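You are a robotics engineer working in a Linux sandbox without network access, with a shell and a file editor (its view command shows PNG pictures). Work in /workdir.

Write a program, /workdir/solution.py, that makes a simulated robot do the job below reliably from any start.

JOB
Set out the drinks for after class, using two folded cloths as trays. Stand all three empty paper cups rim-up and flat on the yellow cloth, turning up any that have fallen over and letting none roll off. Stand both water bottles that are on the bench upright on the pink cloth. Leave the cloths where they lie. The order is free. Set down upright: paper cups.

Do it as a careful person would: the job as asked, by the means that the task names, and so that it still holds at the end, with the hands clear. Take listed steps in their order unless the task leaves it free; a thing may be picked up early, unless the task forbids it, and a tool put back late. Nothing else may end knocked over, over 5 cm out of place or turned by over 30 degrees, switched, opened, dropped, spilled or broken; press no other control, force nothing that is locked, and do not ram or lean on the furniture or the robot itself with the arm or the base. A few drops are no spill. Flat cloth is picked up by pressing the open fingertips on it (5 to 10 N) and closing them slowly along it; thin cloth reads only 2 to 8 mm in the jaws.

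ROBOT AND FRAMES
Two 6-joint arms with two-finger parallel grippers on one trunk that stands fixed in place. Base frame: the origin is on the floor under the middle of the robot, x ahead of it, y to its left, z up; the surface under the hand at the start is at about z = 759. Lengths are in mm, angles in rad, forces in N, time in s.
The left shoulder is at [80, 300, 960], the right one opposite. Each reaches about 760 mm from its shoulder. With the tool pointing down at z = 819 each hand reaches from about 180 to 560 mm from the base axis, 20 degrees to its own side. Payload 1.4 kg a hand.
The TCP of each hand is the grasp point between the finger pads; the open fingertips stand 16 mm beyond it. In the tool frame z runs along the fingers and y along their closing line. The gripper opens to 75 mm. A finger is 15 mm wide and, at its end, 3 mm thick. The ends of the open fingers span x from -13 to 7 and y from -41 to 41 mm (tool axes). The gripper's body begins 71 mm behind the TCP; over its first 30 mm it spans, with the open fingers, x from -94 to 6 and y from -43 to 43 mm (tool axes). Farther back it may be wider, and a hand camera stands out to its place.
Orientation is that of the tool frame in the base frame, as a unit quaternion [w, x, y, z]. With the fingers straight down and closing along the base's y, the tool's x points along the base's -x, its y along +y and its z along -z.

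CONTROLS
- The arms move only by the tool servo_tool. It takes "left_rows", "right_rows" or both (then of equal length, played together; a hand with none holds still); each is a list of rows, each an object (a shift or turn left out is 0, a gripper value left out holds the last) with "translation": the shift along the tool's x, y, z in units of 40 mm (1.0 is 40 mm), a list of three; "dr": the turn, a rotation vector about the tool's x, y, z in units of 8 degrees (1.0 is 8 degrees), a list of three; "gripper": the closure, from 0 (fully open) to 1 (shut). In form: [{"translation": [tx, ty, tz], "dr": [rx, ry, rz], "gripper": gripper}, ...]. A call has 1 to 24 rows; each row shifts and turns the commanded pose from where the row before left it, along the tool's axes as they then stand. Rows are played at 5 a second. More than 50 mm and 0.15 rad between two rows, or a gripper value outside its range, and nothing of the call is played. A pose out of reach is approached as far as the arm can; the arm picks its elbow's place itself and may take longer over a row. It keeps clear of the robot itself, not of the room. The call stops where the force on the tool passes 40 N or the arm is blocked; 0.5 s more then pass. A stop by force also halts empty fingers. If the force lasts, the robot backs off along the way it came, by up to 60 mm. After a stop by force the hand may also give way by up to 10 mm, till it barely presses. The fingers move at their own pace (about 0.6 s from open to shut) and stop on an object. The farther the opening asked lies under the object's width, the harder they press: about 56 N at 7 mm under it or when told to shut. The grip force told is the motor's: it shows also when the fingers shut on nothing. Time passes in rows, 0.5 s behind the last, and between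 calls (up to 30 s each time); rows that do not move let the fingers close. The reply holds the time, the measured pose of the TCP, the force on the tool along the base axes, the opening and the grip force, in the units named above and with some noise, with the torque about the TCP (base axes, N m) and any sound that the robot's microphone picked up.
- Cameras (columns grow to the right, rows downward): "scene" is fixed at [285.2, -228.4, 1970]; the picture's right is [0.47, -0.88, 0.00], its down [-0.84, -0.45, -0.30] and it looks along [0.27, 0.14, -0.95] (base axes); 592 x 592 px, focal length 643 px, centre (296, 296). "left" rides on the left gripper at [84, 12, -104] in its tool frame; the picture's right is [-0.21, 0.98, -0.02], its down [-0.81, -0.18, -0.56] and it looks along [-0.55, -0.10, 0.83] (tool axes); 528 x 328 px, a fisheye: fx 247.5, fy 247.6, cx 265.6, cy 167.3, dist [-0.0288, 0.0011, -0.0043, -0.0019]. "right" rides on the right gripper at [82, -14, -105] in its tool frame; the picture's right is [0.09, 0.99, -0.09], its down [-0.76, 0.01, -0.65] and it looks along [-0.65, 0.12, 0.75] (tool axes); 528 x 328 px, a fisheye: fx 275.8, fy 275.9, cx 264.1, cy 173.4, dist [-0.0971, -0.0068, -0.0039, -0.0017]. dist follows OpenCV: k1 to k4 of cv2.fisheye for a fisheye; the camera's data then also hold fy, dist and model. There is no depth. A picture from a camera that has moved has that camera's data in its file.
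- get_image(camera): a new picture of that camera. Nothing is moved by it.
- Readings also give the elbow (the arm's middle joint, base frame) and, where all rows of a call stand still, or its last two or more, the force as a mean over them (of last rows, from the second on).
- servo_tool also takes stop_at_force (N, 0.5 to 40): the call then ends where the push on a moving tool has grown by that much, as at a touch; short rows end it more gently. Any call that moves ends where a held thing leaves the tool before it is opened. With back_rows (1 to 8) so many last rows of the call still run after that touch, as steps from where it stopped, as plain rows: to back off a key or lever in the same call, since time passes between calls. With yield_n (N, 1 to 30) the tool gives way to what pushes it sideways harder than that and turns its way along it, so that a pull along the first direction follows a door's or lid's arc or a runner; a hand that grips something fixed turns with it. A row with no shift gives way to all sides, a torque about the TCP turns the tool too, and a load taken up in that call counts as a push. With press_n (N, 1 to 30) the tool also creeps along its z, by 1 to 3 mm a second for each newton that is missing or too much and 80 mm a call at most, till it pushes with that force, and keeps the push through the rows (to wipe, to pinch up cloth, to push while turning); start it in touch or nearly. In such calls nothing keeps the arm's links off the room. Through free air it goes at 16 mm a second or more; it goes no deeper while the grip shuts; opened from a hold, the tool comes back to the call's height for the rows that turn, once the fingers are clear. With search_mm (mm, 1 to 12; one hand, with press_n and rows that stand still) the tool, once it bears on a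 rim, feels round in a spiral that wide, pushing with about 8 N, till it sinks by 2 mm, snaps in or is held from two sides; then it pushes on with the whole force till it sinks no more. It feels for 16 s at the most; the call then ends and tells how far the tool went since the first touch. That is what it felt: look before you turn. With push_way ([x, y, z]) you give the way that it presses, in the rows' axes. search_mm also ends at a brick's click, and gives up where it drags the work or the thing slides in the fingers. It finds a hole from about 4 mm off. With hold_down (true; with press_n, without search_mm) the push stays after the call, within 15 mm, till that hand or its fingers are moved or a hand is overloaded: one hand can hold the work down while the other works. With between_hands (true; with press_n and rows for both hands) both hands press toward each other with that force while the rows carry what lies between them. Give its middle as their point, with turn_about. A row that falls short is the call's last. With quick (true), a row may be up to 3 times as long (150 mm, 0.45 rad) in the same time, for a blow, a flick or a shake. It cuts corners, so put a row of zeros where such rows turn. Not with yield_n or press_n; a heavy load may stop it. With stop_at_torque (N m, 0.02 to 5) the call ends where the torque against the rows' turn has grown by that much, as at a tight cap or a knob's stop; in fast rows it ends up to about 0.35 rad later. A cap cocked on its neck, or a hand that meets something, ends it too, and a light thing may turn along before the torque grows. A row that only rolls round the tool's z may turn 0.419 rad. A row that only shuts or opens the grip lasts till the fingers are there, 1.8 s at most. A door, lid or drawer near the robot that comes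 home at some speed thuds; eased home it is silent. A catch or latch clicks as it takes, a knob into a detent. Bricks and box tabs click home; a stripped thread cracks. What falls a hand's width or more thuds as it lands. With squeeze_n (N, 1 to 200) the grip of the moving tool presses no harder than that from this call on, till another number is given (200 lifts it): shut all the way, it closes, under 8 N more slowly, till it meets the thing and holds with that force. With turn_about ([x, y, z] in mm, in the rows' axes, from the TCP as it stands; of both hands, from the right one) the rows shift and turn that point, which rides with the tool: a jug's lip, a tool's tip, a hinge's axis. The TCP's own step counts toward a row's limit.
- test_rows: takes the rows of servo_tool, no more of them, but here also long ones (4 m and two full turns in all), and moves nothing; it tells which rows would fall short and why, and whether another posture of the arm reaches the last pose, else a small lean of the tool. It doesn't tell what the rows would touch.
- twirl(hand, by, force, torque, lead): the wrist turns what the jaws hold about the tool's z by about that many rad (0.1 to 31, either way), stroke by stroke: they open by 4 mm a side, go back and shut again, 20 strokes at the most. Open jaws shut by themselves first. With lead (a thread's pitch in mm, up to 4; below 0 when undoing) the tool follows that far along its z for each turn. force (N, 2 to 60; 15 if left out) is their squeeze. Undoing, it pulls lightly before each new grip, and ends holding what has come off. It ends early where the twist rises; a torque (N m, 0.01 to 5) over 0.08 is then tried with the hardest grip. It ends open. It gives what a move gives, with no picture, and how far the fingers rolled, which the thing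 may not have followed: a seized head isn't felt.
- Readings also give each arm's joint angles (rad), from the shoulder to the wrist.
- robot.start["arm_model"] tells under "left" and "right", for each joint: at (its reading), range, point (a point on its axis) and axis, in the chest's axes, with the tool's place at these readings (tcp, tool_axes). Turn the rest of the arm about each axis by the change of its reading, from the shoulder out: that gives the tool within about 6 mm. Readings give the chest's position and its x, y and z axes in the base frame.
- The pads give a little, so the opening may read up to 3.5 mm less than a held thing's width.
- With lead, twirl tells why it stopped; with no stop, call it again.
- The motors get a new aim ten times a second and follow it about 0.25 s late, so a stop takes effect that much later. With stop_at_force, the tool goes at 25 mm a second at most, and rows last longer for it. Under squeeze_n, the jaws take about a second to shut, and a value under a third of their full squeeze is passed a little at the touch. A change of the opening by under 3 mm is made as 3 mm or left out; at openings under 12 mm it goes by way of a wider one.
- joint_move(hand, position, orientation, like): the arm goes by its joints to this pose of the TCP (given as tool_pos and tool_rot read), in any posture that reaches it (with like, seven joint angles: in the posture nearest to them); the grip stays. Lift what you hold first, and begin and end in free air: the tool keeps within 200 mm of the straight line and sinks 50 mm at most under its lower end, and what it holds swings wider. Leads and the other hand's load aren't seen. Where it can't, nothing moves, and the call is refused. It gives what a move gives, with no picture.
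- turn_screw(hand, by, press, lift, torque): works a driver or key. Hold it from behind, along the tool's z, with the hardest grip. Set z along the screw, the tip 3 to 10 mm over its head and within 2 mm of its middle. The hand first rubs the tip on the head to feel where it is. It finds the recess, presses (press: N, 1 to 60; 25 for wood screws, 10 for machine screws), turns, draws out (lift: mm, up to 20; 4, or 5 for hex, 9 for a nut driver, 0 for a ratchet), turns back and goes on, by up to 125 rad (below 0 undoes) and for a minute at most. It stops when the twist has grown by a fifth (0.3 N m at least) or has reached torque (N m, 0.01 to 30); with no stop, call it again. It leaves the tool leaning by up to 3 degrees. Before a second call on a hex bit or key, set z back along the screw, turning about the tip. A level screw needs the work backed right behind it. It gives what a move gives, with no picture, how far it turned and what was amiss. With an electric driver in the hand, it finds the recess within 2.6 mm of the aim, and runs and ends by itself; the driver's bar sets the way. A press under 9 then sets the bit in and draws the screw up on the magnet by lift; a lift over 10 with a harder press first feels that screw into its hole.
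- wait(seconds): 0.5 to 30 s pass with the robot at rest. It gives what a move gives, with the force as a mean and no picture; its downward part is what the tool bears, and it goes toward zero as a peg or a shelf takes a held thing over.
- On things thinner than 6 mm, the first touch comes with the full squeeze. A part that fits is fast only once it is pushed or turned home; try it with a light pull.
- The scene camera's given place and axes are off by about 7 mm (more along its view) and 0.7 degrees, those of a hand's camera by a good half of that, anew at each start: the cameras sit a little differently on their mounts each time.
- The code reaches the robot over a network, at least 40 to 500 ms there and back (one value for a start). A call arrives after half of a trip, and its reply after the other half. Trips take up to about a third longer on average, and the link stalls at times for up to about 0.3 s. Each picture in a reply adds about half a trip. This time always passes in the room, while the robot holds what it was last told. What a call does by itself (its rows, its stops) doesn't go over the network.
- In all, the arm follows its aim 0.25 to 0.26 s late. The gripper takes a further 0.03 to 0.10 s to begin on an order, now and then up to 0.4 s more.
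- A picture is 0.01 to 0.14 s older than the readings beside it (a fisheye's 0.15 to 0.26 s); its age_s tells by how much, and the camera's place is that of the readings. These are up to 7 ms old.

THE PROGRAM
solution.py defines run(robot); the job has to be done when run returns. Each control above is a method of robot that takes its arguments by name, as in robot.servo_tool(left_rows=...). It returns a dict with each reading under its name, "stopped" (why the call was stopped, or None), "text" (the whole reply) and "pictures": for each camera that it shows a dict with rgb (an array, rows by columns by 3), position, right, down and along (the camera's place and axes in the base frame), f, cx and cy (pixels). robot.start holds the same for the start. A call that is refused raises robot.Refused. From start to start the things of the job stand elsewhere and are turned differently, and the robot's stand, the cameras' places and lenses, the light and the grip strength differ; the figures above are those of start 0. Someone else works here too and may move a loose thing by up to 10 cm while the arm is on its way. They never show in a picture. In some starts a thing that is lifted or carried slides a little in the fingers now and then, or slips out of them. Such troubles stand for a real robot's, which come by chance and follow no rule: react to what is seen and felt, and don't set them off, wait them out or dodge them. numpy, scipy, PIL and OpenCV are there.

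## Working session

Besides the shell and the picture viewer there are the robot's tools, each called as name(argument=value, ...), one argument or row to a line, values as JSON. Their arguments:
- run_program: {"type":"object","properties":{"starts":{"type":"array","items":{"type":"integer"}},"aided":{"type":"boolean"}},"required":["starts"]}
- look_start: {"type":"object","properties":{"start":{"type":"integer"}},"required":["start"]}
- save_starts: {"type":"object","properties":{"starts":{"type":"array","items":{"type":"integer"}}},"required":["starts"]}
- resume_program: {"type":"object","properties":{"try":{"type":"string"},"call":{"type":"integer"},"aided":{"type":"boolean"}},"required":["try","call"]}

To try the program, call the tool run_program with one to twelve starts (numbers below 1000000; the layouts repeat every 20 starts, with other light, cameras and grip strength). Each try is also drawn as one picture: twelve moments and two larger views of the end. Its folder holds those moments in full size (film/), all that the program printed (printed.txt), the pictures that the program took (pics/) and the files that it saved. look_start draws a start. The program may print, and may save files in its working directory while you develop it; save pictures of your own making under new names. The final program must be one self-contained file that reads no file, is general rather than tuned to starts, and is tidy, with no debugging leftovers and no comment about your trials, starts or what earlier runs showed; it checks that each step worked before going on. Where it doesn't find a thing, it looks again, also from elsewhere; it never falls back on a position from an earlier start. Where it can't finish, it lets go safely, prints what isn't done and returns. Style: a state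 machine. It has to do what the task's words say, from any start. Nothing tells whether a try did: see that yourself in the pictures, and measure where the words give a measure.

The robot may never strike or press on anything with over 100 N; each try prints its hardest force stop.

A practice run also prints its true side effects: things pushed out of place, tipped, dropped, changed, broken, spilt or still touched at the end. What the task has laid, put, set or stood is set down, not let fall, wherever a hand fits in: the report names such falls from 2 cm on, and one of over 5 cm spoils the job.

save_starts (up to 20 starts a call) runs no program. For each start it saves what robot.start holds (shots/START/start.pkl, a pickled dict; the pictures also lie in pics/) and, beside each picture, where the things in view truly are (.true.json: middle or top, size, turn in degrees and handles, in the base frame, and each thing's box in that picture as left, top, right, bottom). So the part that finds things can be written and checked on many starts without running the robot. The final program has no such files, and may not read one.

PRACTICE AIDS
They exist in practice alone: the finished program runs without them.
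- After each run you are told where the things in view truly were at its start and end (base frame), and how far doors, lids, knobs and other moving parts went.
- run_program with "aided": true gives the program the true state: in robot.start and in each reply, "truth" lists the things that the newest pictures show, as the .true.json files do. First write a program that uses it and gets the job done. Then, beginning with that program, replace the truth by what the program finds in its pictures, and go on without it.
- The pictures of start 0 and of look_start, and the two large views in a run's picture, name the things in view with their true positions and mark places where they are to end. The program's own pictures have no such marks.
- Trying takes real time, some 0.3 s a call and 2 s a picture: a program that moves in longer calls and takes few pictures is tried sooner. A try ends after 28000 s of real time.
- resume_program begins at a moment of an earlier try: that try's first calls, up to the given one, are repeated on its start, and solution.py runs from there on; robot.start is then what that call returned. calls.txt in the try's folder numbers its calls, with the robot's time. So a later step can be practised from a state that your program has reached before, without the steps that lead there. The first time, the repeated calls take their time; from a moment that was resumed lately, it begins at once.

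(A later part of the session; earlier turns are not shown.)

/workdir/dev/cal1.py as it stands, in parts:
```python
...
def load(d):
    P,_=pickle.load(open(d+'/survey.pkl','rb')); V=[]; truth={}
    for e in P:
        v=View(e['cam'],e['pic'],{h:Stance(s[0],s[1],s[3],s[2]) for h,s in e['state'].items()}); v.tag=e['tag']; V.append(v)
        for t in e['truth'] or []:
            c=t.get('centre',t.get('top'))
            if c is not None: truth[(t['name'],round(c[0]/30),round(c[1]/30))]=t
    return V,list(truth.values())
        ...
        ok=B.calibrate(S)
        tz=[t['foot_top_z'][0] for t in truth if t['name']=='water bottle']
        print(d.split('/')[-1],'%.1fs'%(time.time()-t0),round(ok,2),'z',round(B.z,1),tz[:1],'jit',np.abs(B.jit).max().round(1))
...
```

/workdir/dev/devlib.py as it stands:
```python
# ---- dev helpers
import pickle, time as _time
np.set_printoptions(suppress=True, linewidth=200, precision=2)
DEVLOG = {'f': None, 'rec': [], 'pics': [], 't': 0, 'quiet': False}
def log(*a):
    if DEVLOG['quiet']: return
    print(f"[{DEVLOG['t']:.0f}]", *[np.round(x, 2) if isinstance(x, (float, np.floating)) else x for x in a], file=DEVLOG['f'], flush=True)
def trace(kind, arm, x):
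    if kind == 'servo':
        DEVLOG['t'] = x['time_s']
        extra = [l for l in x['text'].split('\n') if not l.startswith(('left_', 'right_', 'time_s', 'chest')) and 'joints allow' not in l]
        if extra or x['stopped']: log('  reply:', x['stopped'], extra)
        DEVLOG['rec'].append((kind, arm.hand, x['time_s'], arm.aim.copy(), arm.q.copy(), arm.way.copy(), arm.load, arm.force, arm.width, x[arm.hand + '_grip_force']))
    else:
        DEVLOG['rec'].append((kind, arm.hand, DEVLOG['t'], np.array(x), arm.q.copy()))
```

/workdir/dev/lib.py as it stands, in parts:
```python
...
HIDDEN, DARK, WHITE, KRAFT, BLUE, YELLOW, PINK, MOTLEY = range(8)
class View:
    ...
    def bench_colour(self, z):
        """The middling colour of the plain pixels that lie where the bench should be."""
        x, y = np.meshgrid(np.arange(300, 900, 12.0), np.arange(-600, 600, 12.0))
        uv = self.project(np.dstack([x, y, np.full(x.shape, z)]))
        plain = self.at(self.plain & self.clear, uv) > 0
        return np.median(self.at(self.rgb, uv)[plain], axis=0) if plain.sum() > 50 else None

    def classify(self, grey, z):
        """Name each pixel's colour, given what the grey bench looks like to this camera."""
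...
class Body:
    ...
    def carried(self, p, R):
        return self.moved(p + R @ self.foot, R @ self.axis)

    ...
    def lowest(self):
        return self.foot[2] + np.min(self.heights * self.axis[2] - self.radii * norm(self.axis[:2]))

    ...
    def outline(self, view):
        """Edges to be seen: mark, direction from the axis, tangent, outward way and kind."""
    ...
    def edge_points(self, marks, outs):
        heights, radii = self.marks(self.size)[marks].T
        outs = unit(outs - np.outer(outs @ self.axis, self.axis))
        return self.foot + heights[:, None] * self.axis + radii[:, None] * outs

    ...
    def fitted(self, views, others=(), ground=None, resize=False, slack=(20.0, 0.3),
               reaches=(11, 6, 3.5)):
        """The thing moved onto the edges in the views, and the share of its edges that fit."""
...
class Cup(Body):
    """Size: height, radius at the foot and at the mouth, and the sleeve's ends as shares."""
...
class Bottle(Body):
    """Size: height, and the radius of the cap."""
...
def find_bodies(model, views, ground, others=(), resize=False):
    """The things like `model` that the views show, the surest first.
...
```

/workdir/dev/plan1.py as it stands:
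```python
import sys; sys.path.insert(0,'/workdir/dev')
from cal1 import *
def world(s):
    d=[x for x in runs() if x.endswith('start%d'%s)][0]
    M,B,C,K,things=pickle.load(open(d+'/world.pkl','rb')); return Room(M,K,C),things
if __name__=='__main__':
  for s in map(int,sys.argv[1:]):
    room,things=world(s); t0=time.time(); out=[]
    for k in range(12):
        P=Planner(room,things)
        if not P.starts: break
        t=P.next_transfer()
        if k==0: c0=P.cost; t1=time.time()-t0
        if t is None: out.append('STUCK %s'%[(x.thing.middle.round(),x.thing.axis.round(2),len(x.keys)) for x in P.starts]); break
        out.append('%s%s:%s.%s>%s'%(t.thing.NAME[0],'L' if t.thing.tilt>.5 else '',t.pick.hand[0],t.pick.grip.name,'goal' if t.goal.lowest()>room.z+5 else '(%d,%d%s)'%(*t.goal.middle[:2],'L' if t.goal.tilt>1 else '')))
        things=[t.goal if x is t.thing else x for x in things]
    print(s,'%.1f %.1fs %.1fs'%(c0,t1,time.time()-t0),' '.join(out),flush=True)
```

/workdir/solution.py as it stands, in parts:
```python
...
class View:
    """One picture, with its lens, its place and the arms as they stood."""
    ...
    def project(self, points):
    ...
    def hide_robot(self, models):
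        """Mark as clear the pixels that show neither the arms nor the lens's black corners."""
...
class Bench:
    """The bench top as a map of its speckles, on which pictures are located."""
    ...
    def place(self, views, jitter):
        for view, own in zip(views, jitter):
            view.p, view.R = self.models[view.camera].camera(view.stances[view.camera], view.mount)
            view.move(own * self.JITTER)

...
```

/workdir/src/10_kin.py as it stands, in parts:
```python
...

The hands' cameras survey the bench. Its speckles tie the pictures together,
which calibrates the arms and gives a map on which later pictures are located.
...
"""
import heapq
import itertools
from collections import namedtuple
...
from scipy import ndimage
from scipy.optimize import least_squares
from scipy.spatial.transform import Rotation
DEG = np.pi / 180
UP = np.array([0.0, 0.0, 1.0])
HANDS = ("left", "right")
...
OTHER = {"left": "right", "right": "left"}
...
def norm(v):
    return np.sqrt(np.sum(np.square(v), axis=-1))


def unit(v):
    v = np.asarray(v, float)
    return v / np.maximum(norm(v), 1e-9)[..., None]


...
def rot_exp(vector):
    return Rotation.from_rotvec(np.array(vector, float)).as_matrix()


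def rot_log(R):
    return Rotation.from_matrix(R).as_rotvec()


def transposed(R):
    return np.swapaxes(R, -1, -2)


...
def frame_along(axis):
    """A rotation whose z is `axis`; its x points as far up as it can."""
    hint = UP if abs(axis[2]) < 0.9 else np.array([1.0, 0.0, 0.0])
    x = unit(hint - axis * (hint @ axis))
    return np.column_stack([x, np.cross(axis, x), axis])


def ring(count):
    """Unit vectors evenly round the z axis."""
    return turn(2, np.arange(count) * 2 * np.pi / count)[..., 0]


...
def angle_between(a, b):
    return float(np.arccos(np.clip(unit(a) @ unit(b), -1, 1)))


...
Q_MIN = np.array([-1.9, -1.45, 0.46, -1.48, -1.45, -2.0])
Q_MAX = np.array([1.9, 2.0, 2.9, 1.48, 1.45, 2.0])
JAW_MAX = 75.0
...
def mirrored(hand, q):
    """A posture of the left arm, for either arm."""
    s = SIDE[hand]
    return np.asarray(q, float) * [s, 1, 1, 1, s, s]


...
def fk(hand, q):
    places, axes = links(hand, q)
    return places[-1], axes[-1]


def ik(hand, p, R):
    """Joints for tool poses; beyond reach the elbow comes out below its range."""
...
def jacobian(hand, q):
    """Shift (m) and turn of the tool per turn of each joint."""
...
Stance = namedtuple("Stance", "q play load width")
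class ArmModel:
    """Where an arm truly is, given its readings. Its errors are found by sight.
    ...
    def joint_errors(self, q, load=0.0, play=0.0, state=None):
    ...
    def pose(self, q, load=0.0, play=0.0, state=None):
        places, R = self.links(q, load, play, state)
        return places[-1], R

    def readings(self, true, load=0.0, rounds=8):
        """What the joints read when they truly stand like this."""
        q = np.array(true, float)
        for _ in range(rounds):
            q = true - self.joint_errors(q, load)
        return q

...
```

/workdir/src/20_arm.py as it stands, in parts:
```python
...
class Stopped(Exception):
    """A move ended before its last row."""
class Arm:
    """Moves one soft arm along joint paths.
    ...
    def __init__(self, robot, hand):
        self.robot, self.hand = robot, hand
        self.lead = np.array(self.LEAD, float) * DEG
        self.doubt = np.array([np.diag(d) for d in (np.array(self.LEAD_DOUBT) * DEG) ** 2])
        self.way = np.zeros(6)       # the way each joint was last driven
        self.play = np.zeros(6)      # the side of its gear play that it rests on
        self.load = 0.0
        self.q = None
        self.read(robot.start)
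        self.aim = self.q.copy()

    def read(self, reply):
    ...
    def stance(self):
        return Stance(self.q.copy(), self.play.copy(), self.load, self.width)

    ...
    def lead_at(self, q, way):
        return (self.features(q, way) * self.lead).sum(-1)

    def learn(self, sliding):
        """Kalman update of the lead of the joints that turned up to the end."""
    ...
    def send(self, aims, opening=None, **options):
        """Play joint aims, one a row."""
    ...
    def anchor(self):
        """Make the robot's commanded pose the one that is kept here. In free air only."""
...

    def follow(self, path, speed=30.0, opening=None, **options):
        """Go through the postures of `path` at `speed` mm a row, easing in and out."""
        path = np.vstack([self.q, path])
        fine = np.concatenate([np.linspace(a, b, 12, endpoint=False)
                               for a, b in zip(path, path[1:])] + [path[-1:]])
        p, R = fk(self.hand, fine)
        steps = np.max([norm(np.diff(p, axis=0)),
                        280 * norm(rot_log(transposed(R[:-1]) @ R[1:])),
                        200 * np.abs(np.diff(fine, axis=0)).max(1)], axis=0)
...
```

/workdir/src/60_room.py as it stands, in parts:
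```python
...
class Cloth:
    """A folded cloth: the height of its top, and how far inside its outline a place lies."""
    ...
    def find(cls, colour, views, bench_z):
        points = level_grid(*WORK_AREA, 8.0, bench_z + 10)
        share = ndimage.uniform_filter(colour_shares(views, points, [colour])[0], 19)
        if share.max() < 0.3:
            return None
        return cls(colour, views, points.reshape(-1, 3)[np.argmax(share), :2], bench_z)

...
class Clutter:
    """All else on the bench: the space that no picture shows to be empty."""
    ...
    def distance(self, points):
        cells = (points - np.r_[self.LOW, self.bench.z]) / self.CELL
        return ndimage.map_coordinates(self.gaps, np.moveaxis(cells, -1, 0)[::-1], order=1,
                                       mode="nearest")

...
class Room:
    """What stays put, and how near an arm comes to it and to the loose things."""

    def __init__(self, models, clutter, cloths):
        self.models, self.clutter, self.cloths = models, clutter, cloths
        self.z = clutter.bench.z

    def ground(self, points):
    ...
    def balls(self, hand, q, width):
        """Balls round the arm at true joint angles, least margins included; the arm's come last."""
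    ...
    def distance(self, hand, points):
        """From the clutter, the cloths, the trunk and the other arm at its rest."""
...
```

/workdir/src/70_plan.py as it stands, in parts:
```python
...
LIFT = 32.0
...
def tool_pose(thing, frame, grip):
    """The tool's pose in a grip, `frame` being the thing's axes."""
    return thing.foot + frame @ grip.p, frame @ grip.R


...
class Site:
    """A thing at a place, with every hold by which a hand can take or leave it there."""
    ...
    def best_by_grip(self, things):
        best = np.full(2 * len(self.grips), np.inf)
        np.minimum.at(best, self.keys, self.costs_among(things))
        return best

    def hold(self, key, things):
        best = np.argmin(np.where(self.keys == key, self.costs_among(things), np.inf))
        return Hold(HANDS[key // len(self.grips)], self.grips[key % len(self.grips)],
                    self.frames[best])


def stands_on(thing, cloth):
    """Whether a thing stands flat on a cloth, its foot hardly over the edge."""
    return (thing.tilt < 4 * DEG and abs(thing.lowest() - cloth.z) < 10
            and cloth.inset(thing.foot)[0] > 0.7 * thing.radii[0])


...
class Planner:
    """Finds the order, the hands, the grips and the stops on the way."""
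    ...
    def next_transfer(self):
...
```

```bash
cd /workdir && python3 - <<'E'
s=open('/workdir/src/20_arm.py').read()
a=s.index('    def follow'); 
s=s[:a]+'''    def follow(self, path, speed=36.0, opening=None):
        """Go through the postures of `path`, at `speed` mm a row by each, easing in and out."""
        speeds = np.repeat(np.broadcast_to(speed, len(path)), 12)
        path = np.vstack([self.q, path])
        fine = np.concatenate([np.linspace(a, b, 12, endpoint=False)
                               for a, b in zip(path, path[1:])] + [path[-1:]])
        p, R = fk(self.hand, fine)
        steps = np.max([norm(np.diff(p, axis=0)),
                        280 * norm(rot_log(transposed(R[:-1]) @ R[1:])),
                        200 * np.abs(np.diff(fine, axis=0)).max(1)], axis=0)
        along = np.r_[0, np.cumsum(steps + 1e-6)]
        marks = [0.0]
        while marks[-1] < along[-1]:
            limit = np.min(speeds + 0.3 * np.abs(along[1:] - marks[-1]))
            marks.append(marks[-1] + min(limit, 0.3 * limit + marks[-1],
                                         1.0 + 0.45 * (along[-1] - marks[-1])))
        track = np.column_stack([np.interp(marks, along, column) for column in fine.T])
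        way, turned, aims = self.way.copy(), self.q.copy(), []
        driven = np.zeros(6, bool)
        for q in track[1:]:
            moves = np.abs(q - turned) > self.TOLERANCE
            way[moves] = np.sign(q - turned)[moves]
            turned[moves] = q[moves]
            driven |= moves
            aims.append(q + self.lead_at(q, way * np.where(driven, 1, 0.5)))
        self.way = way
        before = self.q
        self.send(np.array(aims), opening)
        sliding = driven & (np.abs(self.q - before) > 2 * self.TOLERANCE)
        self.play[sliding] = way[sliding]
        trace('follow', self, path[-1])  #DEV
        if not self.touching:
            self.learn(sliding)

    def trim(self, goal, within=1.0, tries=4):
        """Nudge the TCP onto its place at `goal`. The big joints turn back only if they must."""
        for _ in range(tries):
            error, off = fk(self.hand, goal)[0] - fk(self.hand, self.q)[0], goal - self.q
            one_way = self.way * (np.arange(6) < 3) * (off * self.way > -0.45 * DEG)
            J = 1000 * jacobian(self.hand, self.q)[:3]
            step = lsq_linear(np.vstack([J, 60 * np.eye(6)]), np.r_[error, 60 * off],
                              (np.where(one_way > 0, 0, -1), np.where(one_way < 0, 0, 1))).x
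            if norm(J @ step) < within:
                break
            way = np.where(np.abs(step) > self.TOLERANCE / 2, np.sign(step), self.way)
            step += 0.8 * (self.lead_at(self.q, way) - self.lead_at(self.q, self.way))
            self.way = way
            self.send(np.linspace(self.aim, self.aim + step, 3)[1:])
            trace('trim', self, goal)  #DEV

    def jaws(self, opening, squeeze=200):
        self.send(np.tile(self.aim, (6, 1)), opening, squeeze_n=squeeze)
'''
s=s.replace("        self.load = 0.0\n","        self.load, self.touching = 0.0, False\n")
open('/workdir/src/20_arm.py','w').write(s)
s=open('/workdir/src/10_kin.py').read()
s=s.replace("from scipy.optimize import least_squares","from scipy.optimize import least_squares, lsq_linear\nfrom scipy.sparse.csgraph import dijkstra").replace("import heapq\n","")
s=s.replace('''def ring(count):''','''def swing(a, b):
    """The least rotation that takes direction a to b."""
    return rot_exp(unit(np.cross(a, b)) * angle_between(a, b))


def ring(count):''')
open('/workdir/src/10_kin.py','w').write(s)
E
cat > src/75_course.py <<'E'
class Course:
    """Finds ways among the things for one arm and what it holds, in true joint angles."""

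    LEVERS = np.array([480, 480, 380, 230, 190, 110.0])

    def __init__(self, room, hand, things, width, held=None):
        self.room, self.hand, self.things, self.width, self.held = room, hand, things, width, held

    def gaps(self, q):
        centres, radii = self.room.balls(self.hand, q, self.width)
        if self.held:
            p, R = fk(self.hand, q)
            shell = p[:, None] + self.held.shell(7, 14) @ transposed(R)
            centres, radii = np.hstack([centres, shell]), np.r_[radii, np.zeros(shell.shape[1])]
        distances = [self.room.distance(self.hand, centres), centres[..., 2] - self.room.z]
        return (np.min(distances + [thing.distance(centres) for thing in self.things], 0)
                - radii).min(1)

    def toll(self, q):
        """The cost per mm of passing through postures: high near things, or with a load tipped."""
        gaps = self.gaps(q)
        toll = 1 + (30 / (np.maximum(gaps, 0) + 4)) ** 2 + 150 * np.maximum(-gaps, 0)
        if self.held and self.held.WEIGHT:
            toll += 60 * (1 - (fk(self.hand, q)[1] @ self.held.axis)[:, 2])
        return toll

    def steps(self, a, b):
        return np.linspace(a, b, 3 + int(norm((b - a) * self.LEVERS) / 18))[1:]

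    def waypoints(self, start, goal, count):
        """Postures above and beside the two ends and the line between them."""
        chance = np.random.RandomState(count)
        share = np.clip(chance.uniform(-0.5, 1.5, (count, 1)), 0, 1)
        p, R = fk(self.hand, start + share * (goal - start))
        if self.held and self.held.WEIGHT:
            R = np.array([swing(one @ self.held.axis, UP) @ one for one in R])
        aside = unit(chance.normal(size=(count, 3)) + [-0.3, 0, 1.2])
        q = ik(self.hand, p + aside * chance.uniform(20, 280, (count, 1)), R)
        errors = self.room.models[self.hand].joint_errors(np.clip(q, Q_MIN, Q_MAX))
        return np.clip(q - errors, Q_MIN, Q_MAX) + errors

    def way(self, start, goal):
        """The cheapest way found by a lazy roadmap search, in short steps; None if it is blocked."""
        least = min(0.0, *self.gaps(np.array([start, goal]))) - 1.5
        for count in (110, 300):
            nodes = np.vstack([start, goal, self.waypoints(start, goal, count)])
            tolls = self.toll(nodes)
            useful = (tolls < 15) | (np.arange(len(nodes)) < 2)
            nodes, tolls = nodes[useful], np.minimum(tolls[useful], 30)
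            lengths = norm((nodes[:, None] - nodes) * self.LEVERS)
            costs = 1.3 * lengths + 30 + 12 * (tolls[:, None] + tolls - 2)
            tried, best = set(), (np.inf, None)
            for _ in range(2 * count):
                bound, before = dijkstra(costs, indices=1, return_predecessors=True)
                if best[0] < 1.15 * bound[0]:
                    break
                route = [0]
                while route[-1] != 1:
                    route.append(before[route[-1]])
                legs = list(zip(route, route[1:]))
                for i, j in set(legs) - tried:
                    toll = self.toll(self.steps(nodes[i], nodes[j])[:-1]).mean()
                    costs[i, j] = costs[j, i] = max(30 + lengths[i, j] * toll, costs[i, j])
                    tried |= {(i, j), (j, i)}
                best = min(best, (sum(costs[leg] for leg in legs), legs))
            way = np.vstack([self.steps(nodes[i], nodes[j]) for i, j in best[1]])
            log('   way', len(tried) // 2, len(best[1]), best[0], self.gaps(way)[[0, -1]], self.gaps(way).min())  #DEV
            if self.gaps(way).min() > least:
                return way
        return None
E
cat > src/80_job.py <<'E'
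# ----------------------------------------------------------------- the job

# Postures of the left arm: at rest, with the bench in sight, and on a round of looking.
REST = [0.6, -0.05, 1.48, 1.25, -0.64, 0.85]
ROUND = np.array([[-0.03, 0.22, 1.33, 1.45, 0.03, 0.0], [0.51, 0.33, 1.45, 1.45, -0.74, -0.9],
                  [0.44, 0.12, 1.75, 1.08, -0.72, -1.9], [0.29, 0.88, 0.64, 1.37, -0.8, -1.9],
                  [-0.16, 0.67, 0.99, 0.89, -0.54, -1.9], [-0.28, 0.38, 1.43, 1.07, -0.71, -1.9],
                  [-0.59, 0.43, 1.03, 1.45, 0.07, 0.0], [-0.8, 0.62, 0.97, 1.45, 0.7, 1.0],
                  [-0.42, 0.61, 1.11, 0.8, 0.51, 1.9], [0.21, 0.61, 0.77, 1.45, -0.11, 1.5]])
BENCH_ABOUT = 759.0


class Eyes:
    """Takes pictures, and places them on the map of the bench."""

    def __init__(self, robot, arms):
        self.robot, self.arms = robot, arms
        self.first = [View(hand, robot.start["pictures"][hand], self.stances()) for hand in HANDS]
        self.models = {view.camera: ArmModel(view.camera, view.mount) for view in self.first}
        self.bench = Bench(self.models, BENCH_ABOUT)
        self.greys, self.scene = {}, None

    def stances(self):
        return {hand: arm.stance() for hand, arm in self.arms.items()}

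    def shoot(self, *cameras):
        reply = self.robot.wait(seconds=0.5)
        for arm in self.arms.values():
            arm.read(reply)
        return [View(camera, self.robot.get_image(camera=camera)["pictures"][camera], self.stances())
                for camera in cameras]

    def calibrate(self, views):
        """Make the map. True if most of the pictures fit together."""
        share = self.bench.calibrate([view for view in views if view.camera in HANDS])
        log('calibrated', share, self.bench.z)  #DEV
        for view in views:
            if view.camera not in HANDS:
                self.locate(view)
        for camera in {view.camera for view in views}:
            greys = [view.bench_colour(self.bench.z) for view in views if view.camera == camera]
            self.greys[camera] = np.median([grey for grey in greys if grey is not None]
                                           or [[60, 62, 68]], axis=0)
        return share > 0.7

    def locate(self, view):
        if view.camera in HANDS:
            if not self.bench.locate(view):
                log('   NOT LOCATED', view.camera)  #DEV
                pass
        elif self.scene:
            view.p, view.R = self.scene
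        elif self.bench.locate(view):
            self.scene = view.p, view.R
        view.hide_robot(self.models)

    def sorted_out(self, views):
        """The views whose place is known, with their colours named."""
        views = [view for view in views if view.camera in HANDS or self.scene]
        for view in views:
            view.classify(self.greys[view.camera], self.bench.z)
        return views

    def look(self, *cameras):
        views = self.shoot(*cameras)
        for view in views:
            self.locate(view)
        return self.sorted_out(views)


class Job:
    """The state machine. Each state is a method that returns the next one."""

    MOST_TRANSFERS, MOST_SURVEYS, MOST_STOPS = 30, 14, 14

    def __init__(self, robot):
        self.robot = robot
        self.arms = {hand: Arm(robot, hand) for hand in HANDS}
        self.eyes = Eyes(robot, self.arms)
        self.room, self.things = None, []
        self.fresh = False           # nothing was touched since the last survey
        self.transfer = None
        self.arm = self.arms["left"]
        self.held = None             # the thing in the hand, in the tool's axes
        self.transfers = self.surveys = self.stops = 0

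    def run(self):
        state = self.rise
        while state:
            log('==', state.__name__)  #DEV
            watch(self, state)  #DEV
            try:
                state = state()
            except (Stopped, self.robot.Refused) as reason:
                print("A move was stopped:", reason)
                self.stops += 1
                state = self.recover if self.stops <= self.MOST_STOPS else self.report

    # States

    def rise(self):
        """Take both hands up and out of the way."""
        for hand, arm in self.arms.items():
            p, R = fk(hand, arm.q)
            arm.follow([ik(hand, p + [-15, 0, 100], R), mirrored(hand, REST)])
            arm.anchor()
        return self.survey

    def survey(self):
        """Look at the bench from all round and find everything on it."""
        self.surveys += 1
        if self.surveys > self.MOST_SURVEYS:
            return self.report
        views = self.eyes.first if self.surveys == 1 else []
        for aside in (0.0, 0.16):
            new = self.go_round(ROUND + [aside, -0.3 * aside, 0, 0, 0, 0])
            views = views + new
            if self.room:
                for view in new:
                    self.eyes.locate(view)
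            elif not self.eyes.calibrate(views):
                continue
            if self.take_stock(self.eyes.sorted_out(views)):
                break
        self.fresh = True
        return self.plan if self.room else self.report

    def plan(self):
        """Choose the next thing to move, where to and how."""
        self.transfer = None
        if self.transfers < self.MOST_TRANSFERS:
            self.transfer = Planner(self.room, self.things).next_transfer()
        if not self.transfer:
            return self.report if self.fresh else self.survey
        self.transfers += 1
        self.arm, self.fresh = self.arms[self.transfer.pick.hand], False
        log('TRANSFER', self.transfer.thing.NAME, self.arm.hand, self.transfer.pick.grip.name, self.transfer.thing.middle, self.transfer.thing.axis, '->', self.transfer.goal.middle, self.transfer.goal.axis, 'z in thing', self.transfer.pick.grip.R[:, 2])  #DEV
        return self.reach

    def reach(self):
        """Bring the open hand in front of the thing and see that it is still there."""
        thing, _, (_, grip, frame), _ = self.transfer
        p, R = tool_pose(thing, frame, grip)
        self.travel(ik(self.arm.hand, p + frame @ grip.out, R), grip.opening)
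        seen = self.find_again(thing, self.look_closely())
        if not seen or norm(seen.middle - thing.middle) > 12 or seen.axis @ thing.axis < 0.98:
            return self.retire
        self.things[self.things.index(thing)] = seen
        pick = self.transfer.pick._replace(frame=swing(thing.axis, seen.axis) @ frame)
        self.transfer = self.transfer._replace(thing=seen, pick=pick)
        return self.grasp

    def grasp(self):
        """Move in and close the fingers."""
        thing, _, (_, grip, frame), _ = self.transfer
        p, R = tool_pose(thing, frame, grip)
        self.glide(p + 0.6 * frame @ grip.out, R)
        self.glide(p, R)
        snap(self, 'in')  #DEV
        self.arm.jaws(0, grip.squeeze)
        log('closed', self.arm.width, self.tool()[0] - p)  #DEV
        snap(self, 'closed')  #DEV
        self.things.remove(thing)
        self.held = self.in_hand(thing)
        return self.lift

    def lift(self):
        """Raise the thing a little and see that it came along."""
        p, R = self.tool()
        self.arm.load = self.held.WEIGHT
        self.glide(p + LIFT * UP, R, within=4.0)
        return self.carry if self.check_hold(self.look_closely()) else self.let_go

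    def carry(self):
        """Take the thing to just above its place."""
        self.choose_place()
        _, goal, _, (_, grip, frame) = self.transfer
        p, R = tool_pose(goal, frame, grip)
        self.travel(ik(self.arm.hand, p + LIFT * UP, R))
        before, views = self.held, self.look_closely()
        if not self.check_hold(views):
            return self.let_go
        if norm(self.held.foot - before.foot) > 12:
            return self.carry
        return self.set_down

    def set_down(self):
        """Lower the thing until it stands."""
        _, goal, _, (_, grip, frame) = self.transfer
        R = frame @ grip.R
        R = swing(R @ self.held.axis, goal.axis) @ R
        self.glide(goal.foot - R @ self.held.foot + 10 * UP, R)
        self.arm.touching = True
        self.glide(goal.foot - R @ self.held.foot - self.held.WEIGHT / 2 * UP, R, within=3.5)
        log('down', self.held.carried(*self.tool()).foot - goal.foot)  #DEV
        snap(self, 'down')  #DEV
        return self.let_go

    def let_go(self):
        """Open the fingers and draw them off the thing."""
        grip = self.transfer.pick.grip
        p, R = self.tool()
        thing = self.held.carried(p, R) if self.held else None
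        self.arm.jaws(grip.release)
        snap(self, 'open')  #DEV
        self.held, self.arm.load, self.arm.touching = None, 0.0, False
        self.glide(p + R @ grip.R.T @ grip.out, R, within=6.0)
        if not thing:
            return self.retire
        seen = self.find_again(thing, self.look_closely())
        self.things.append(seen or thing)
        return self.withdraw if seen else self.retire

    def withdraw(self):
        """Go back to rest, and see whether everything is still where it should be."""
        self.go_to_rest()
        views = self.eyes.look("scene", *HANDS)
        return self.plan if self.unchanged(views) else self.survey

    def retire(self):
        """Go back to rest after a surprise."""
        self.go_to_rest()
        return self.survey

    def recover(self):
        """After a stopped move: go on with what is still held, else start afresh."""
        if self.held:
            return self.carry if self.check_hold(self.look_closely()) else self.let_go
        return self.retire if self.room else self.survey

    def report(self):
        """Say what isn't done."""
        for kind, name in ((Cup, "yellow"), (Bottle, "pink")):
            done = sum(type(thing) is kind and stands_on(thing, self.room.cloths[kind.CLOTH])
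                       for thing in self.things)
            print("Done:" if done == kind.COUNT else "NOT done:",
                  f"{done} of {kind.COUNT} {kind.NAME}s stand on the {name} cloth.")

    # Seeing

    def go_round(self, postures):
        views = self.eyes.shoot("scene")
        for hand, arm in self.arms.items():
            self.arm = arm
            for q in mirrored(hand, [*postures, REST]):
                arm.follow([(arm.q + q) / 2 - [0, 0.08, 0, 0, 0, 0], q], opening=JAW_MAX)
                views += self.eyes.shoot(hand)
        return views

    def take_stock(self, views):
        """Find the cloths, the things and the clutter. True if nothing is missing."""
        bench = self.eyes.bench
        cloths = {colour: Cloth.find(colour, views, bench.z) for colour in (YELLOW, PINK)}
        if not all(cloths.values()):
            return False
        self.room, self.things = Room(self.eyes.models, bench.z, cloths), []
        for kind in (Bottle, Cup):
            self.things += find_bodies(kind(UP, UP, kind.SIZE), views, self.room.ground,
                                       self.things, True)
        self.room.clutter = Clutter(views, bench, cloths.values(), self.things)
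        return len(self.things) == Cup.COUNT + Bottle.COUNT

    def look_closely(self):
        return self.eyes.look(self.arm.hand, OTHER[self.arm.hand], "scene")

    def find_again(self, thing, views):
        """The thing as the views show it near where it was, or None."""
        others = [other for other in self.things if other is not thing]
        seen, share = thing.fitted(views, others, slack=(10.0, 0.15))
        likeness = seen.likeness(views)[0][0]
        log('   again', thing.NAME, seen.middle - thing.middle, angle_between(seen.axis, thing.axis) / DEG, 'tilt', seen.tilt / DEG, 'low', seen.lowest() - self.room.z, 'share', share, 'like', likeness)  #DEV
        keep(self, thing, seen, views)  #DEV
        return seen if share > 0.3 and likeness > 0.3 else None

    def check_hold(self, views):
        """See how the thing sits in the hand. False if it is gone."""
        seen = self.find_again(self.held.carried(*self.tool()), views)
        self.held = seen and self.in_hand(seen)
        return bool(seen)

    def unchanged(self, views):
        for thing in self.things:
            likeness, seen = thing.likeness(views)
            log('   still', thing.NAME, likeness, seen)  #DEV
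            if seen[0] > 0.1 and likeness[0] < 0.2:
                return False
        return True

    # Moving

    def tool(self):
        arm = self.arm
        return self.eyes.models[arm.hand].pose(arm.q, arm.load, arm.play)

    def in_hand(self, thing):
        p, R = self.tool()
        return thing.carried(-R.T @ p, R.T)

    def travel(self, goal, opening=None):
        """Go to true joint angles by a free way."""
        arm, model = self.arm, self.eyes.models[self.arm.hand]
        course = Course(self.room, arm.hand, self.things, opening or arm.width, self.held)
        way = course.way(arm.q + model.joint_errors(arm.q, arm.load), goal)
        if way is None:
            raise Stopped("no free way")
        arm.follow(model.readings(way, arm.load), np.clip(8 + 0.7 * course.gaps(way), 8, 36), opening)

    def glide(self, p, R, within=1.0):
        """Go slowly along a straight line to a true pose of the tool."""
        arm, model = self.arm, self.eyes.models[self.arm.hand]
        start, turned = self.tool()
        shares = np.linspace(0, 1, 5)[1:, None]
        true = ik(arm.hand, start + shares * (p - start),
                  rot_exp(shares * rot_log(R @ turned.T)) @ turned)
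        arm.follow(model.readings(true, arm.load), 9.0)
        e0 = self.tool()[0] - p  #DEV
        arm.trim(model.readings(true[-1], arm.load, arm.play), within)
        log('   glide', e0, self.tool()[0] - p, rot_log(self.tool()[1] @ R.T) / DEG, arm.q, arm.force)  #DEV

    def go_to_rest(self):
        q = mirrored(self.arm.hand, REST)
        self.travel(q + self.eyes.models[self.arm.hand].joint_errors(q))
        self.arm.anchor()

    def choose_place(self):
        """Fit the hold at the goal to how the thing sits in the hand."""
        grip, frame = self.transfer.pick.grip, frame_along(self.held.axis)
        grip = grip._replace(p=-frame.T @ self.held.foot, R=frame.T, out=frame.T @ grip.R.T @ grip.out,
                             opening=grip.release)
        site = Site(self.transfer.goal, [grip], self.room, vacant=False)
        key = HANDS.index(self.arm.hand)
        log('   place cost', site.best_by_grip(self.things)[key])  #DEV
        if np.isfinite(site.best_by_grip(self.things)[key]):
            self.transfer = self.transfer._replace(place=site.hold(key, self.things))


def run(robot):
    Job(robot).run()
E
python3 - <<'E'
s=open('/workdir/src/60_room.py').read()
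s=s.replace('''    def __init__(self, models, clutter, cloths):
        self.models, self.clutter, self.cloths = models, clutter, cloths
        self.z = clutter.bench.z
''','''    def __init__(self, models, z, cloths):
        self.models, self.z, self.cloths, self.clutter = models, z, cloths, None
''')
open('/workdir/src/60_room.py','w').write(s)
s=open('/workdir/src/10_kin.py').read()
s=s.replace("def readings(self, true, load=0.0, rounds=8):","def readings(self, true, load=0.0, play=0.0, rounds=8):").replace("q = true - self.joint_errors(q, load)","q = true - self.joint_errors(q, load, play)")
open('/workdir/src/10_kin.py','w').write(s)
s=open('/workdir/dev/plan1.py').read()
s=s.replace("return Room(M,K,C),things","room=Room(M,B.z,C); room.clutter=K; return room,things")
open('/workdir/dev/plan1.py','w').write(s)
E
cat >> dev/devlib.py <<'E'
def truths(name):
    return [t for t in DEVLOG.get('truth') or [] if t['name'].endswith(name)]
def watch(job, state):
    DEVLOG['state'] = state.__name__
    if DEVLOG.get('limit') and job.transfers >= DEVLOG['limit'] and state.__name__ in ('plan', 'survey'): raise SystemExit
def keep(job, thing, seen, views):
    T = truths(thing.NAME)
    if T:
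        t = min(T, key=lambda t: norm(seen.middle - t['centre'])); log('      vs truth', seen.middle - t['centre'], 'tilt', t['tilt'], t['foot_top_z'], t['centre'])
    n = DEVLOG['n'] = DEVLOG.get('n', 0) + 1
    tiles = []
    for v in views:
        im = cv2.resize(v.rgb[..., ::-1], None, fx=2, fy=2)
        for b, c in ((thing, (0, 0, 255)), (seen, (0, 255, 0))):
            o = b.outline(v)
            for uv in v.project(b.edge_points(o[0], o[1])): cv2.circle(im, tuple(np.clip(uv * 2 + .5, -999, 9999).astype(int).tolist()), 1, c, -1)
        if v is views[0] and v.camera != 'scene': tiles.append(cv2.resize(im, (644, 400), interpolation=cv2.INTER_AREA))
        else: tiles.append(cv2.getRectSubPix(im, (330, 400), tuple(np.clip(v.project(seen.middle) * 2, 0, np.array(im.shape[1::-1]) - 1).tolist())))
    cv2.imwrite('look%02d_%s.jpg' % (n, DEVLOG['state']), np.hstack(tiles)); log('      look', n)
    DEVLOG['pics'].append((n, DEVLOG['state'], thing, seen, list(job.things), [slim(v) for v in views], DEVLOG.get('truth'), job.tool()))
def slim(v):
    import copy
    v = copy.copy(v); v.tone = None; return v
def snap(job, tag):
    if not DEVLOG.get('snap'): return
    DEVLOG['truth'] = None
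    T = [job.robot.get_image(camera=c)['pictures'][c]['rgb'][..., ::-1] for c in (job.arm.hand, OTHER[job.arm.hand])]
    n = DEVLOG['n'] = DEVLOG.get('n', 0) + 1
    cv2.imwrite('look%02d_%s.jpg' % (n, tag), np.hstack(T))
    T = truths(job.transfer.thing.NAME); p = job.tool()[0]
    if T:
        t = min(T, key=lambda t: norm((job.held.carried(*job.tool()).middle if job.held else job.transfer.thing.middle) - t['centre'])); log('      snap', n, tag, t['centre'], t['tilt'], t['foot_top_z'], 'w', job.arm.width)
class Spy:
    def __init__(self, robot): self.r = robot
    def __getattr__(self, k): return getattr(self.r, k)
    def wait(self, **k):
        DEVLOG['truth'] = None; return self.r.wait(**k)
    def get_image(self, **k):
        r = self.r.get_image(**k); DEVLOG['truth'] = (DEVLOG.get('truth') or []) + (r.get('truth') or []); return r
E
cat > dev/tail_job.py <<'E'
def run(robot):
    import traceback
    DEVLOG['f']=open('log.txt','w'); DEVLOG.update(OPTS); t0=_time.time(); c0=_time.process_time()
    job=Job(Spy(robot))
    try: job.run()
    except SystemExit: pass
    except Exception: traceback.print_exc(); log(traceback.format_exc())
    print('transfers',job.transfers,'surveys',job.surveys,'stops',job.stops,'real %.0f cpu %.0f'%(_time.time()-t0,_time.process_time()-c0))
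    out=dict(pics=DEVLOG['pics'],rec=DEVLOG['rec'],room=job.room,things=job.things,greys=job.eyes.greys,lead={h:a.lead for h,a in job.arms.items()})
    def plain(o):
        if isinstance(o,dict): return {k:plain(v) for k,v in o.items()}
        if isinstance(o,Stance): return ('__S',tuple(o))
        if isinstance(o,(list,tuple)): return [plain(v) for v in o]
        if isinstance(o,(Body,View,Room,Clutter,Cloth,Bench,ArmModel)): return ('__O',type(o).__name__,plain(o.__dict__))
        return o
    import gzip
    pickle.dump(plain(out),gzip.open('job.pkl.gz','wb',compresslevel=1))
E
cat >> dev/devlib.py <<'E'
def revive(d):
    import gzip
    def back(o):
        if isinstance(o, dict): return {k: back(v) for k, v in o.items()}
        if isinstance(o, list): return [back(v) for v in o]
        if isinstance(o, tuple):
            if o[0] == '__S': return Stance(*o[1])
            x = object.__new__(globals()[o[1]]); x.__dict__.update(back(o[2])); return x
        return o
    J = back(pickle.load(gzip.open(d + '/job.pkl.gz')))
    for e in J['pics']:
        for v in e[5]: v.classify(J['greys'][v.camera], J['room'].z)
    return J
E
cat > mk.sh <<'E'
#!/bin/bash
# ./mk.sh "dict(snap=1,limit=3)"
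cd /workdir; python3 build.py dev/tail_job.py; echo "OPTS=${1:-dict()}" >> solution.py; python3 -c "import ast;ast.parse(open('/workdir/solution.py').read())"
E
chmod +x mk.sh; ./mk.sh "dict(snap=1,limit=3)"; cat > dev/way1.py <<'E'
import sys; sys.path.insert(0,'/workdir/dev')
from plan1 import *
room,things=world(0)
for h in HANDS:
  for aside in (0,.16):
    Q=mirrored(h,[REST,*(ROUND+[aside,-.3*aside,0,0,0,0]),REST]); lows=[]
    for a,b in zip(Q,Q[1:]):
        m=(a+b)/2-[0,.08,0,0,0,0]; q=np.vstack([np.linspace(a,m,8),np.linspace(m,b,8)]); c,r=room.balls(h,q+room.models[h].joint_errors(q),75); lows.append((c[...,2]-r).min())
    print(h,np.round(lows))
for s in map(int,sys.argv[1:]):
    room,things=world(s)
    for k in range(10):
        t=Planner(room,things).next_transfer()
        if not t: break
        h=t.pick.hand; g=t.pick.grip; rest=mirrored(h,REST); t0=time.time(); others=[x for x in things if x is not t.thing]
        p,R=tool_pose(t.thing,t.pick.frame,g); p2,R2=tool_pose(t.goal,t.place.frame,g)
        W=[Course(room,h,things,g.opening).way(rest,ik(h,p+t.pick.frame@g.out,R)),Course(room,h,others,g.opening,t.thing.carried(-R.T@p,R.T)).way(ik(h,p+LIFT*UP,R),ik(h,p2+LIFT*UP,R2)),Course(room,h,others+[t.goal],g.release).way(ik(h,p2+t.place.frame@g.out,R2),rest)]
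        print(s,g.name,[w is not None for w in W],'%.1fs'%(time.time()-t0)); things=others+[t.goal]
E
python3 dev/way1.py 0
```

```text
left [1015. 1001.  996.  993.  993.  996. 1000. 1009.  992.  992. 1012.]
left [1028. 1014. 1012. 1012. 1018. 1018. 1018. 1029. 1014. 1014. 1030.]
right [1015. 1000.  999.  999.  997.  997. 1001. 1009.  993.  993. 1014.]
right [1028. 1014. 1014. 1015. 1019. 1017. 1017. 1029. 1015. 1015. 1033.]
[0]    way 1 1 911.29 [148.35  16.75] 14.15
[0]    way 1 1 1053.61 [ 7.75 32.  ] 7.75
[0]    way 1 1 602.45 [ 15.39 145.84] 15.39
0 cap [True, True, True] 0.1s
[0]    way 1 1 921.95 [115.94  15.88] 10.96
[0]    way 133 2 1886.89 [29.57  4.01] 4.01
[0]    way 1 1 1390.82 [  8.86 123.39] 8.86
0 cap [True, True, True] 0.4s
[0]    way 19 2 1222.17 [114.37  14.37] 14.37
[0]    way 69 2 1329.94 [13.99 32.  ] 13.99
[0]    way 1 1 601.34 [ 21.45 119.14] 21.45
0 foot [True, True, True] 0.2s
[0]    way 54 2 1539.37 [147.58  18.91] 16.23
[0]    way 98 3 1691.15 [ 4.   28.04] 4.0
[0]    way 3 2 914.34 [ 25.48 145.84] 25.48
0 rim [True, True, True] 0.4s
[0]    way 1 1 963.29 [124.6   19.79] 19.79
[0]    way 97 2 1437.1 [ 9.23 18.32] 9.23
[0]    way 1 1 882.76 [ 25.12 133.28] 25.12
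0 rim [True, True, True] 0.2s
[0]    way 1 1 983.41 [125.04  19.64] 19.64
[0]    way 9 1 428.52 [20.41 15.42] 10.96
[0]    way 1 1 938.59 [ 25.97 133.28] 25.97
0 rim [True, True, True] 0.0s
```

```bash
cd /workdir && python3 - <<'E'
s=open('/workdir/src/80_job.py').read()
a=s.index('ROUND = '); b=s.index('BENCH_ABOUT =')
s=s[:a]+'''ROUND = np.array([[-0.03, 0.16, 1.33, 1.45, 0.03, 0.0], [0.51, 0.25, 1.45, 1.45, -0.74, -0.9],
                  [0.44, 0.03, 1.75, 1.08, -0.72, -1.9], [0.29, 0.82, 0.64, 1.37, -0.8, -1.9],
                  [-0.16, 0.62, 0.99, 0.92, -0.54, -1.9], [-0.28, 0.32, 1.43, 1.1, -0.71, -1.9],
                  [-0.59, 0.39, 1.03, 1.45, 0.07, 0.0], [-0.8, 0.58, 0.97, 1.45, 0.7, 1.0],
                  [-0.42, 0.55, 1.11, 0.85, 0.51, 1.9], [0.21, 0.58, 0.77, 1.45, -0.11, 1.5]])
'''+s[b:]
open('/workdir/src/80_job.py','w').write(s)
E
./mk.sh "dict(snap=1,limit=3)"; python3 dev/way1.py
```

```text
left [1032. 1024. 1024. 1024. 1018. 1018. 1022. 1025. 1016. 1016. 1024.]
left [1045. 1037. 1037. 1039. 1039. 1038. 1038. 1044. 1037. 1037. 1042.]
right [1032. 1024. 1024. 1026. 1018. 1018. 1021. 1025. 1018. 1018. 1026.]
right [1045. 1037. 1037. 1038. 1040. 1036. 1036. 1044. 1039. 1039. 1045.]
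```

run_program(
  starts=[0,1],
  aided=true,
)

```text
start 0: the program ran to its end; ended at 490 s after 296 calls; force stops 0; side effects: water tipped; picture: runs/012_start0/film.png
truly, at the start (base frame, mm): paper cup middle [582.0, -20.0, 816.0], turned 87.0 degrees; folded cleaning cloth middle [460.0, 22.0, 768.0]; paper cup middle [634.0, -396.0, 798.0], turned 18.0 degrees; paper cup middle [653.0, -93.0, 813.0], turned 178.0 degrees; water bottle middle [601.0, 50.0, 865.0], turned 80.0 degrees; folded cleaning cloth middle [520.0, 257.0, 768.0]; water bottle middle [650.0, -276.0, 865.0], turned 143.0 degrees; chalk block middle [556.0, -451.0, 778.0], turned -48.0 degrees; lid middle [650.0, -276.0, 968.0], turned 143.0 degrees; lid middle [601.0, 50.0, 968.0], turned 80.0 degrees; silver collar handle middle [787.0, 176.0, 781.0], turned to -0.0 degrees (shut 0.0, open 42.0); spring collar middle [783.0, 197.0, 776.0], turned 139.0 degrees
truly, at the end (base frame, mm): paper cup middle [580.0, -19.0, 813.0], turned 103.0 degrees; folded cleaning cloth middle [460.0, 22.0, 767.0]; paper cup middle [634.0, -396.0, 798.0], turned 18.0 degrees; paper cup middle [653.0, -93.0, 813.0], turned 178.0 degrees; water bottle middle [516.0, 28.0, 802.0], turned 111.0 degrees; folded cleaning cloth middle [520.0, 257.0, 768.0]; water bottle middle [655.0, -277.0, 865.0], turned 142.0 degrees; lid middle [655.0, -277.0, 968.0], turned 142.0 degrees; chalk block middle [556.0, -451.0, 778.0], turned -48.0 degrees
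truly, parts that move: silver collar handle turns from 0 (shut) to 42 (open) degrees: -0 at the start, -0 to -0 on the way, -0 at the end; silver collar handle turns from 0 (shut) to 42 (open) degrees: -0 at the start, -0 to -0 on the way, -0 at the end; silver collar handle turns from 0 (shut) to 42 (open) degrees: -0 at the start, -0 to -0 on the way, -0 at the end; silver collar handle turns from 0 (shut) to 42 (open) degrees: 0 at the start, 0 to 0 on the way, 0 at the end; silver collar handle turns from 0 (shut) to 42 (open) degrees: -0 at the start, -0 to -0 on the way, -0 at the end; cream box front latch turns from 0 (shut) to 100 (open) degrees: 30 at the start, 30 to 30 on the way, 30 at the end; grey lid handle slides from 0 (shut) to 12 (open) mm: -0 at the start, -0 to -0 on the way, -0 at the end; cream box rear latch turns from 0 (shut) to 100 (open) degrees: 80 at the start, 80 to 80 on the way, 80 at the end
transfers 3 surveys 3 stops 0 real 488 cpu 52

start 1: the program ran to its end; ended at 764 s after 469 calls; force stops 0; side effects: none; picture: runs/012_start1/film.png
truly, at the start (base frame, mm): paper cup middle [545.0, 320.0, 800.0], turned 73.0 degrees; folded cleaning cloth middle [384.0, 350.0, 770.0]; paper cup middle [567.0, -121.0, 800.0], turned 76.0 degrees; paper cup middle [694.0, 39.0, 819.0], turned 77.0 degrees; water bottle middle [627.0, 261.0, 867.0], turned 13.0 degrees; folded cleaning cloth middle [438.0, -28.0, 770.0]; water bottle middle [681.0, -143.0, 867.0], turned -138.0 degrees; chalk block middle [626.0, -353.0, 781.0], turned 0.0 degrees; lid middle [681.0, -143.0, 971.0], turned -138.0 degrees; plate post middle [644.0, 759.0, 846.0], turned -43.0 degrees
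truly, at the end (base frame, mm): paper cup middle [336.0, 392.0, 817.0], turned -176.0 degrees; folded cleaning cloth middle [384.0, 350.0, 769.0]; paper cup middle [371.0, 298.0, 836.0], turned -171.0 degrees; paper cup middle [694.0, 39.0, 819.0], turned 77.0 degrees; water bottle middle [627.0, 261.0, 867.0], turned 13.0 degrees; folded cleaning cloth middle [438.0, -28.0, 770.0]; water bottle middle [684.0, -143.0, 867.0], turned -137.0 degrees; lid middle [627.0, 261.0, 971.0], turned 13.0 degrees; chalk block middle [626.0, -353.0, 781.0], turned 0.0 degrees; lid middle [684.0, -143.0, 971.0], turned -137.0 degrees
truly, parts that move: silver collar handle turns from 0 (shut) to 42 (open) degrees: -0 at the start, -0 to -0 on the way, -0 at the end; silver collar handle turns from 0 (shut) to 42 (open) degrees: -0 at the start, -0 to -0 on the way, -0 at the end; silver collar handle turns from 0 (shut) to 42 (open) degrees: 0 at the start, 0 to 0 on the way, 0 at the end; cream box front latch turns from 0 (shut) to 100 (open) degrees: 30 at the start, 30 to 30 on the way, 30 at the end; silver collar handle turns from 0 (shut) to 42 (open) degrees: -0 at the start, -0 to -0 on the way, -0 at the end; silver collar handle turns from 0 (shut) to 42 (open) degrees: -0 at the start, -0 to -0 on the way, -0 at the end; grey lid handle slides from 0 (shut) to 12 (open) mm: -0 at the start, -0 to -0 on the way, -0 at the end
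transfers 3 surveys 3 stops 0 real 725 cpu 115
```

```bash
cd /workdir && grep -v "bundle\|guess\|still\|   way" runs/012_start0/log.txt | cut -c1-170 | head -48; ls runs/012_start0
```

```text
[0] == rise
[8] == survey
[118] calibrated 1.0 759.01
[118]    locate scene 120 0.13 [-1.01  0.71 -5.08] [ 0.59  0.17 -0.34]
[118] == plan
[118] TRANSFER bottle left cap [600.59  49.21 866.43] [ 0. -0.  1.] -> [506.94 300.09 878.32] [0. 0. 1.] z in thing [ 0.71  0.   -0.71]
[118] == reach
[145]    locate left 51 0.16 [-0.48 -0.19  0.84] [ 0.01  0.05 -0.11]
[145]    locate right 70 0.14 [-0.34  0.04  0.09] [-0.05  0.05 -0.02]
[145]    again bottle [ 0.36 -0.25  0.11] 0.38 tilt 0.27 low -0.26 share 0.97 like 0.37
[145]       vs truth [-0.05 -1.04  1.54] tilt 0 [758.0, 971.0] [601.0, 50.0, 865.0]
[145]       look 1
[145] == grasp
[154]    glide [-0.79  0.25  0.97] [0.85 1.26 0.34] [0.24 0.16 0.28] [-0.43  0.64  1.1   0.56 -0.02  0.02] [-0.8 -0.3 -0.7]
[160]    glide [-3.54  2.07 -4.77] [ 0.75 -1.6  -1.52] [-0.07 -0.1  -0.18] [-0.44  0.69  1.11  0.48 -0.03  0.02] [ 1.9 -1.   1.7]
[160]       snap 2 in [601.0, 50.0, 865.0] 0 [758.0, 971.0] w 56.0
[162] closed 30.0 [-0.23 -1.99 -1.35]
[162]       snap 3 closed [600.0, 48.0, 865.0] 0 [758.0, 972.0] w 30.0
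[162] == lift
[168]    glide [ 2.92 -2.09 10.35] [ 0.32  0.29 -1.42] [0.1  0.21 0.07] [-0.43  0.71  0.96  0.63 -0.04  0.02] [-12.1   5.1  -4.9]
[168]    locate left 34 0.12 [ 0.62 -0.18  1.85] [-0.19 -0.34  0.03]
[168]    locate right 70 0.14 [-0.19  0.11  0.1 ] [-0.03  0.03 -0.  ]
[168]    again bottle [ 1.26 -0.48  5.28] 1.29 tilt 1.49 low 37.43 share 0.79 like 0.01
[168]       vs truth [ 1.37 -0.51  6.89] tilt 0 [791.0, 1004.0] [602.0, 49.0, 898.0]
[168]       look 4
[168] == let_go
[172]   reply: None ['heard: thud']
[172]       snap 5 open [512.0, 33.0, 805.0] 88 [758.0, 853.0] w 56.0
[175]    glide [ 0.96 -0.28 -0.89] [ 0.96 -0.28 -0.89] [-0.02  0.13  0.21] [-0.44  0.64  0.92  0.74 -0.03  0.02] [ 5.9 -3.2  2.6]
[175] == retire
[180] == survey
[289]    locate left 120 0.14 [ 0.33  0.72 -0.19] [ 0.02  0.12 -0.01]
[289]    locate left 114 0.13 [ 0.75 -0.23 -0.24] [-0.07  0.12  0.01]
[289]    locate left 113 0.12 [-0.12 -0.1  -0.02] [ 0.04 -0.05 -0.04]
[289]    locate left 108 0.15 [0.01 0.46 0.28] [-0.02 -0.04  0.13]
[289]    locate left 118 0.2 [ 0.1   0.   -0.43] [ 0.01  0.05 -0.02]
[289]    locate left 114 0.14 [-0.69 -0.3   0.18] [-0.01 -0.   -0.06]
[289]    locate left 116 0.21 [ 0.2   0.16 -0.07] [-0.03 -0.02  0.04]
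[289]    locate left 118 0.17 [ 0.13 -0.23 -0.04] [ 0.07 -0.01  0.  ]
[289]    locate left 118 0.14 [-0.17 -0.17  0.07] [-0.   -0.04 -0.01]
[289]    locate left 120 0.17 [-0.    0.38  0.19] [-0.07 -0.06  0.07]
[289]    locate left 120 0.14 [-0.11  0.36  0.42] [ 0.03 -0.04  0.04]
[289]    locate right 118 0.11 [ 0.04  0.51 -0.22] [ 0.06 -0.06  0.08]
[289]    locate right 113 0.12 [-0.18  0.08  0.43] [ 0.01  0.05 -0.03]
[289]    locate right 114 0.09 [ 0.18 -0.2  -0.43] [-0.03  0.01 -0.01]
[289]    locate right 120 0.12 [ 0.03 -0.06  0.14] [ 0.05 -0.   -0.03]
[289]    locate right 117 0.18 [-0.11  0.19 -0.19] [-0.03 -0.02 -0.01]
[289]    locate right 118 0.15 [ 0.34 -0.01 -0.19] [ 0.   -0.01  0.01]
calls.txt
film
film.png
job.pkl.gz
log.txt
look01_reach.jpg
look02_in.jpg
look03_closed.jpg
look04_lift.jpg
look05_open.jpg
look06_reach.jpg
look07_in.jpg
look08_closed.jpg
look09_lift.jpg
look10_open.jpg
look11_reach.jpg
look12_in.jpg
look13_closed.jpg
look14_lift.jpg
look15_open.jpg
pics
printed.txt
solution.py
```

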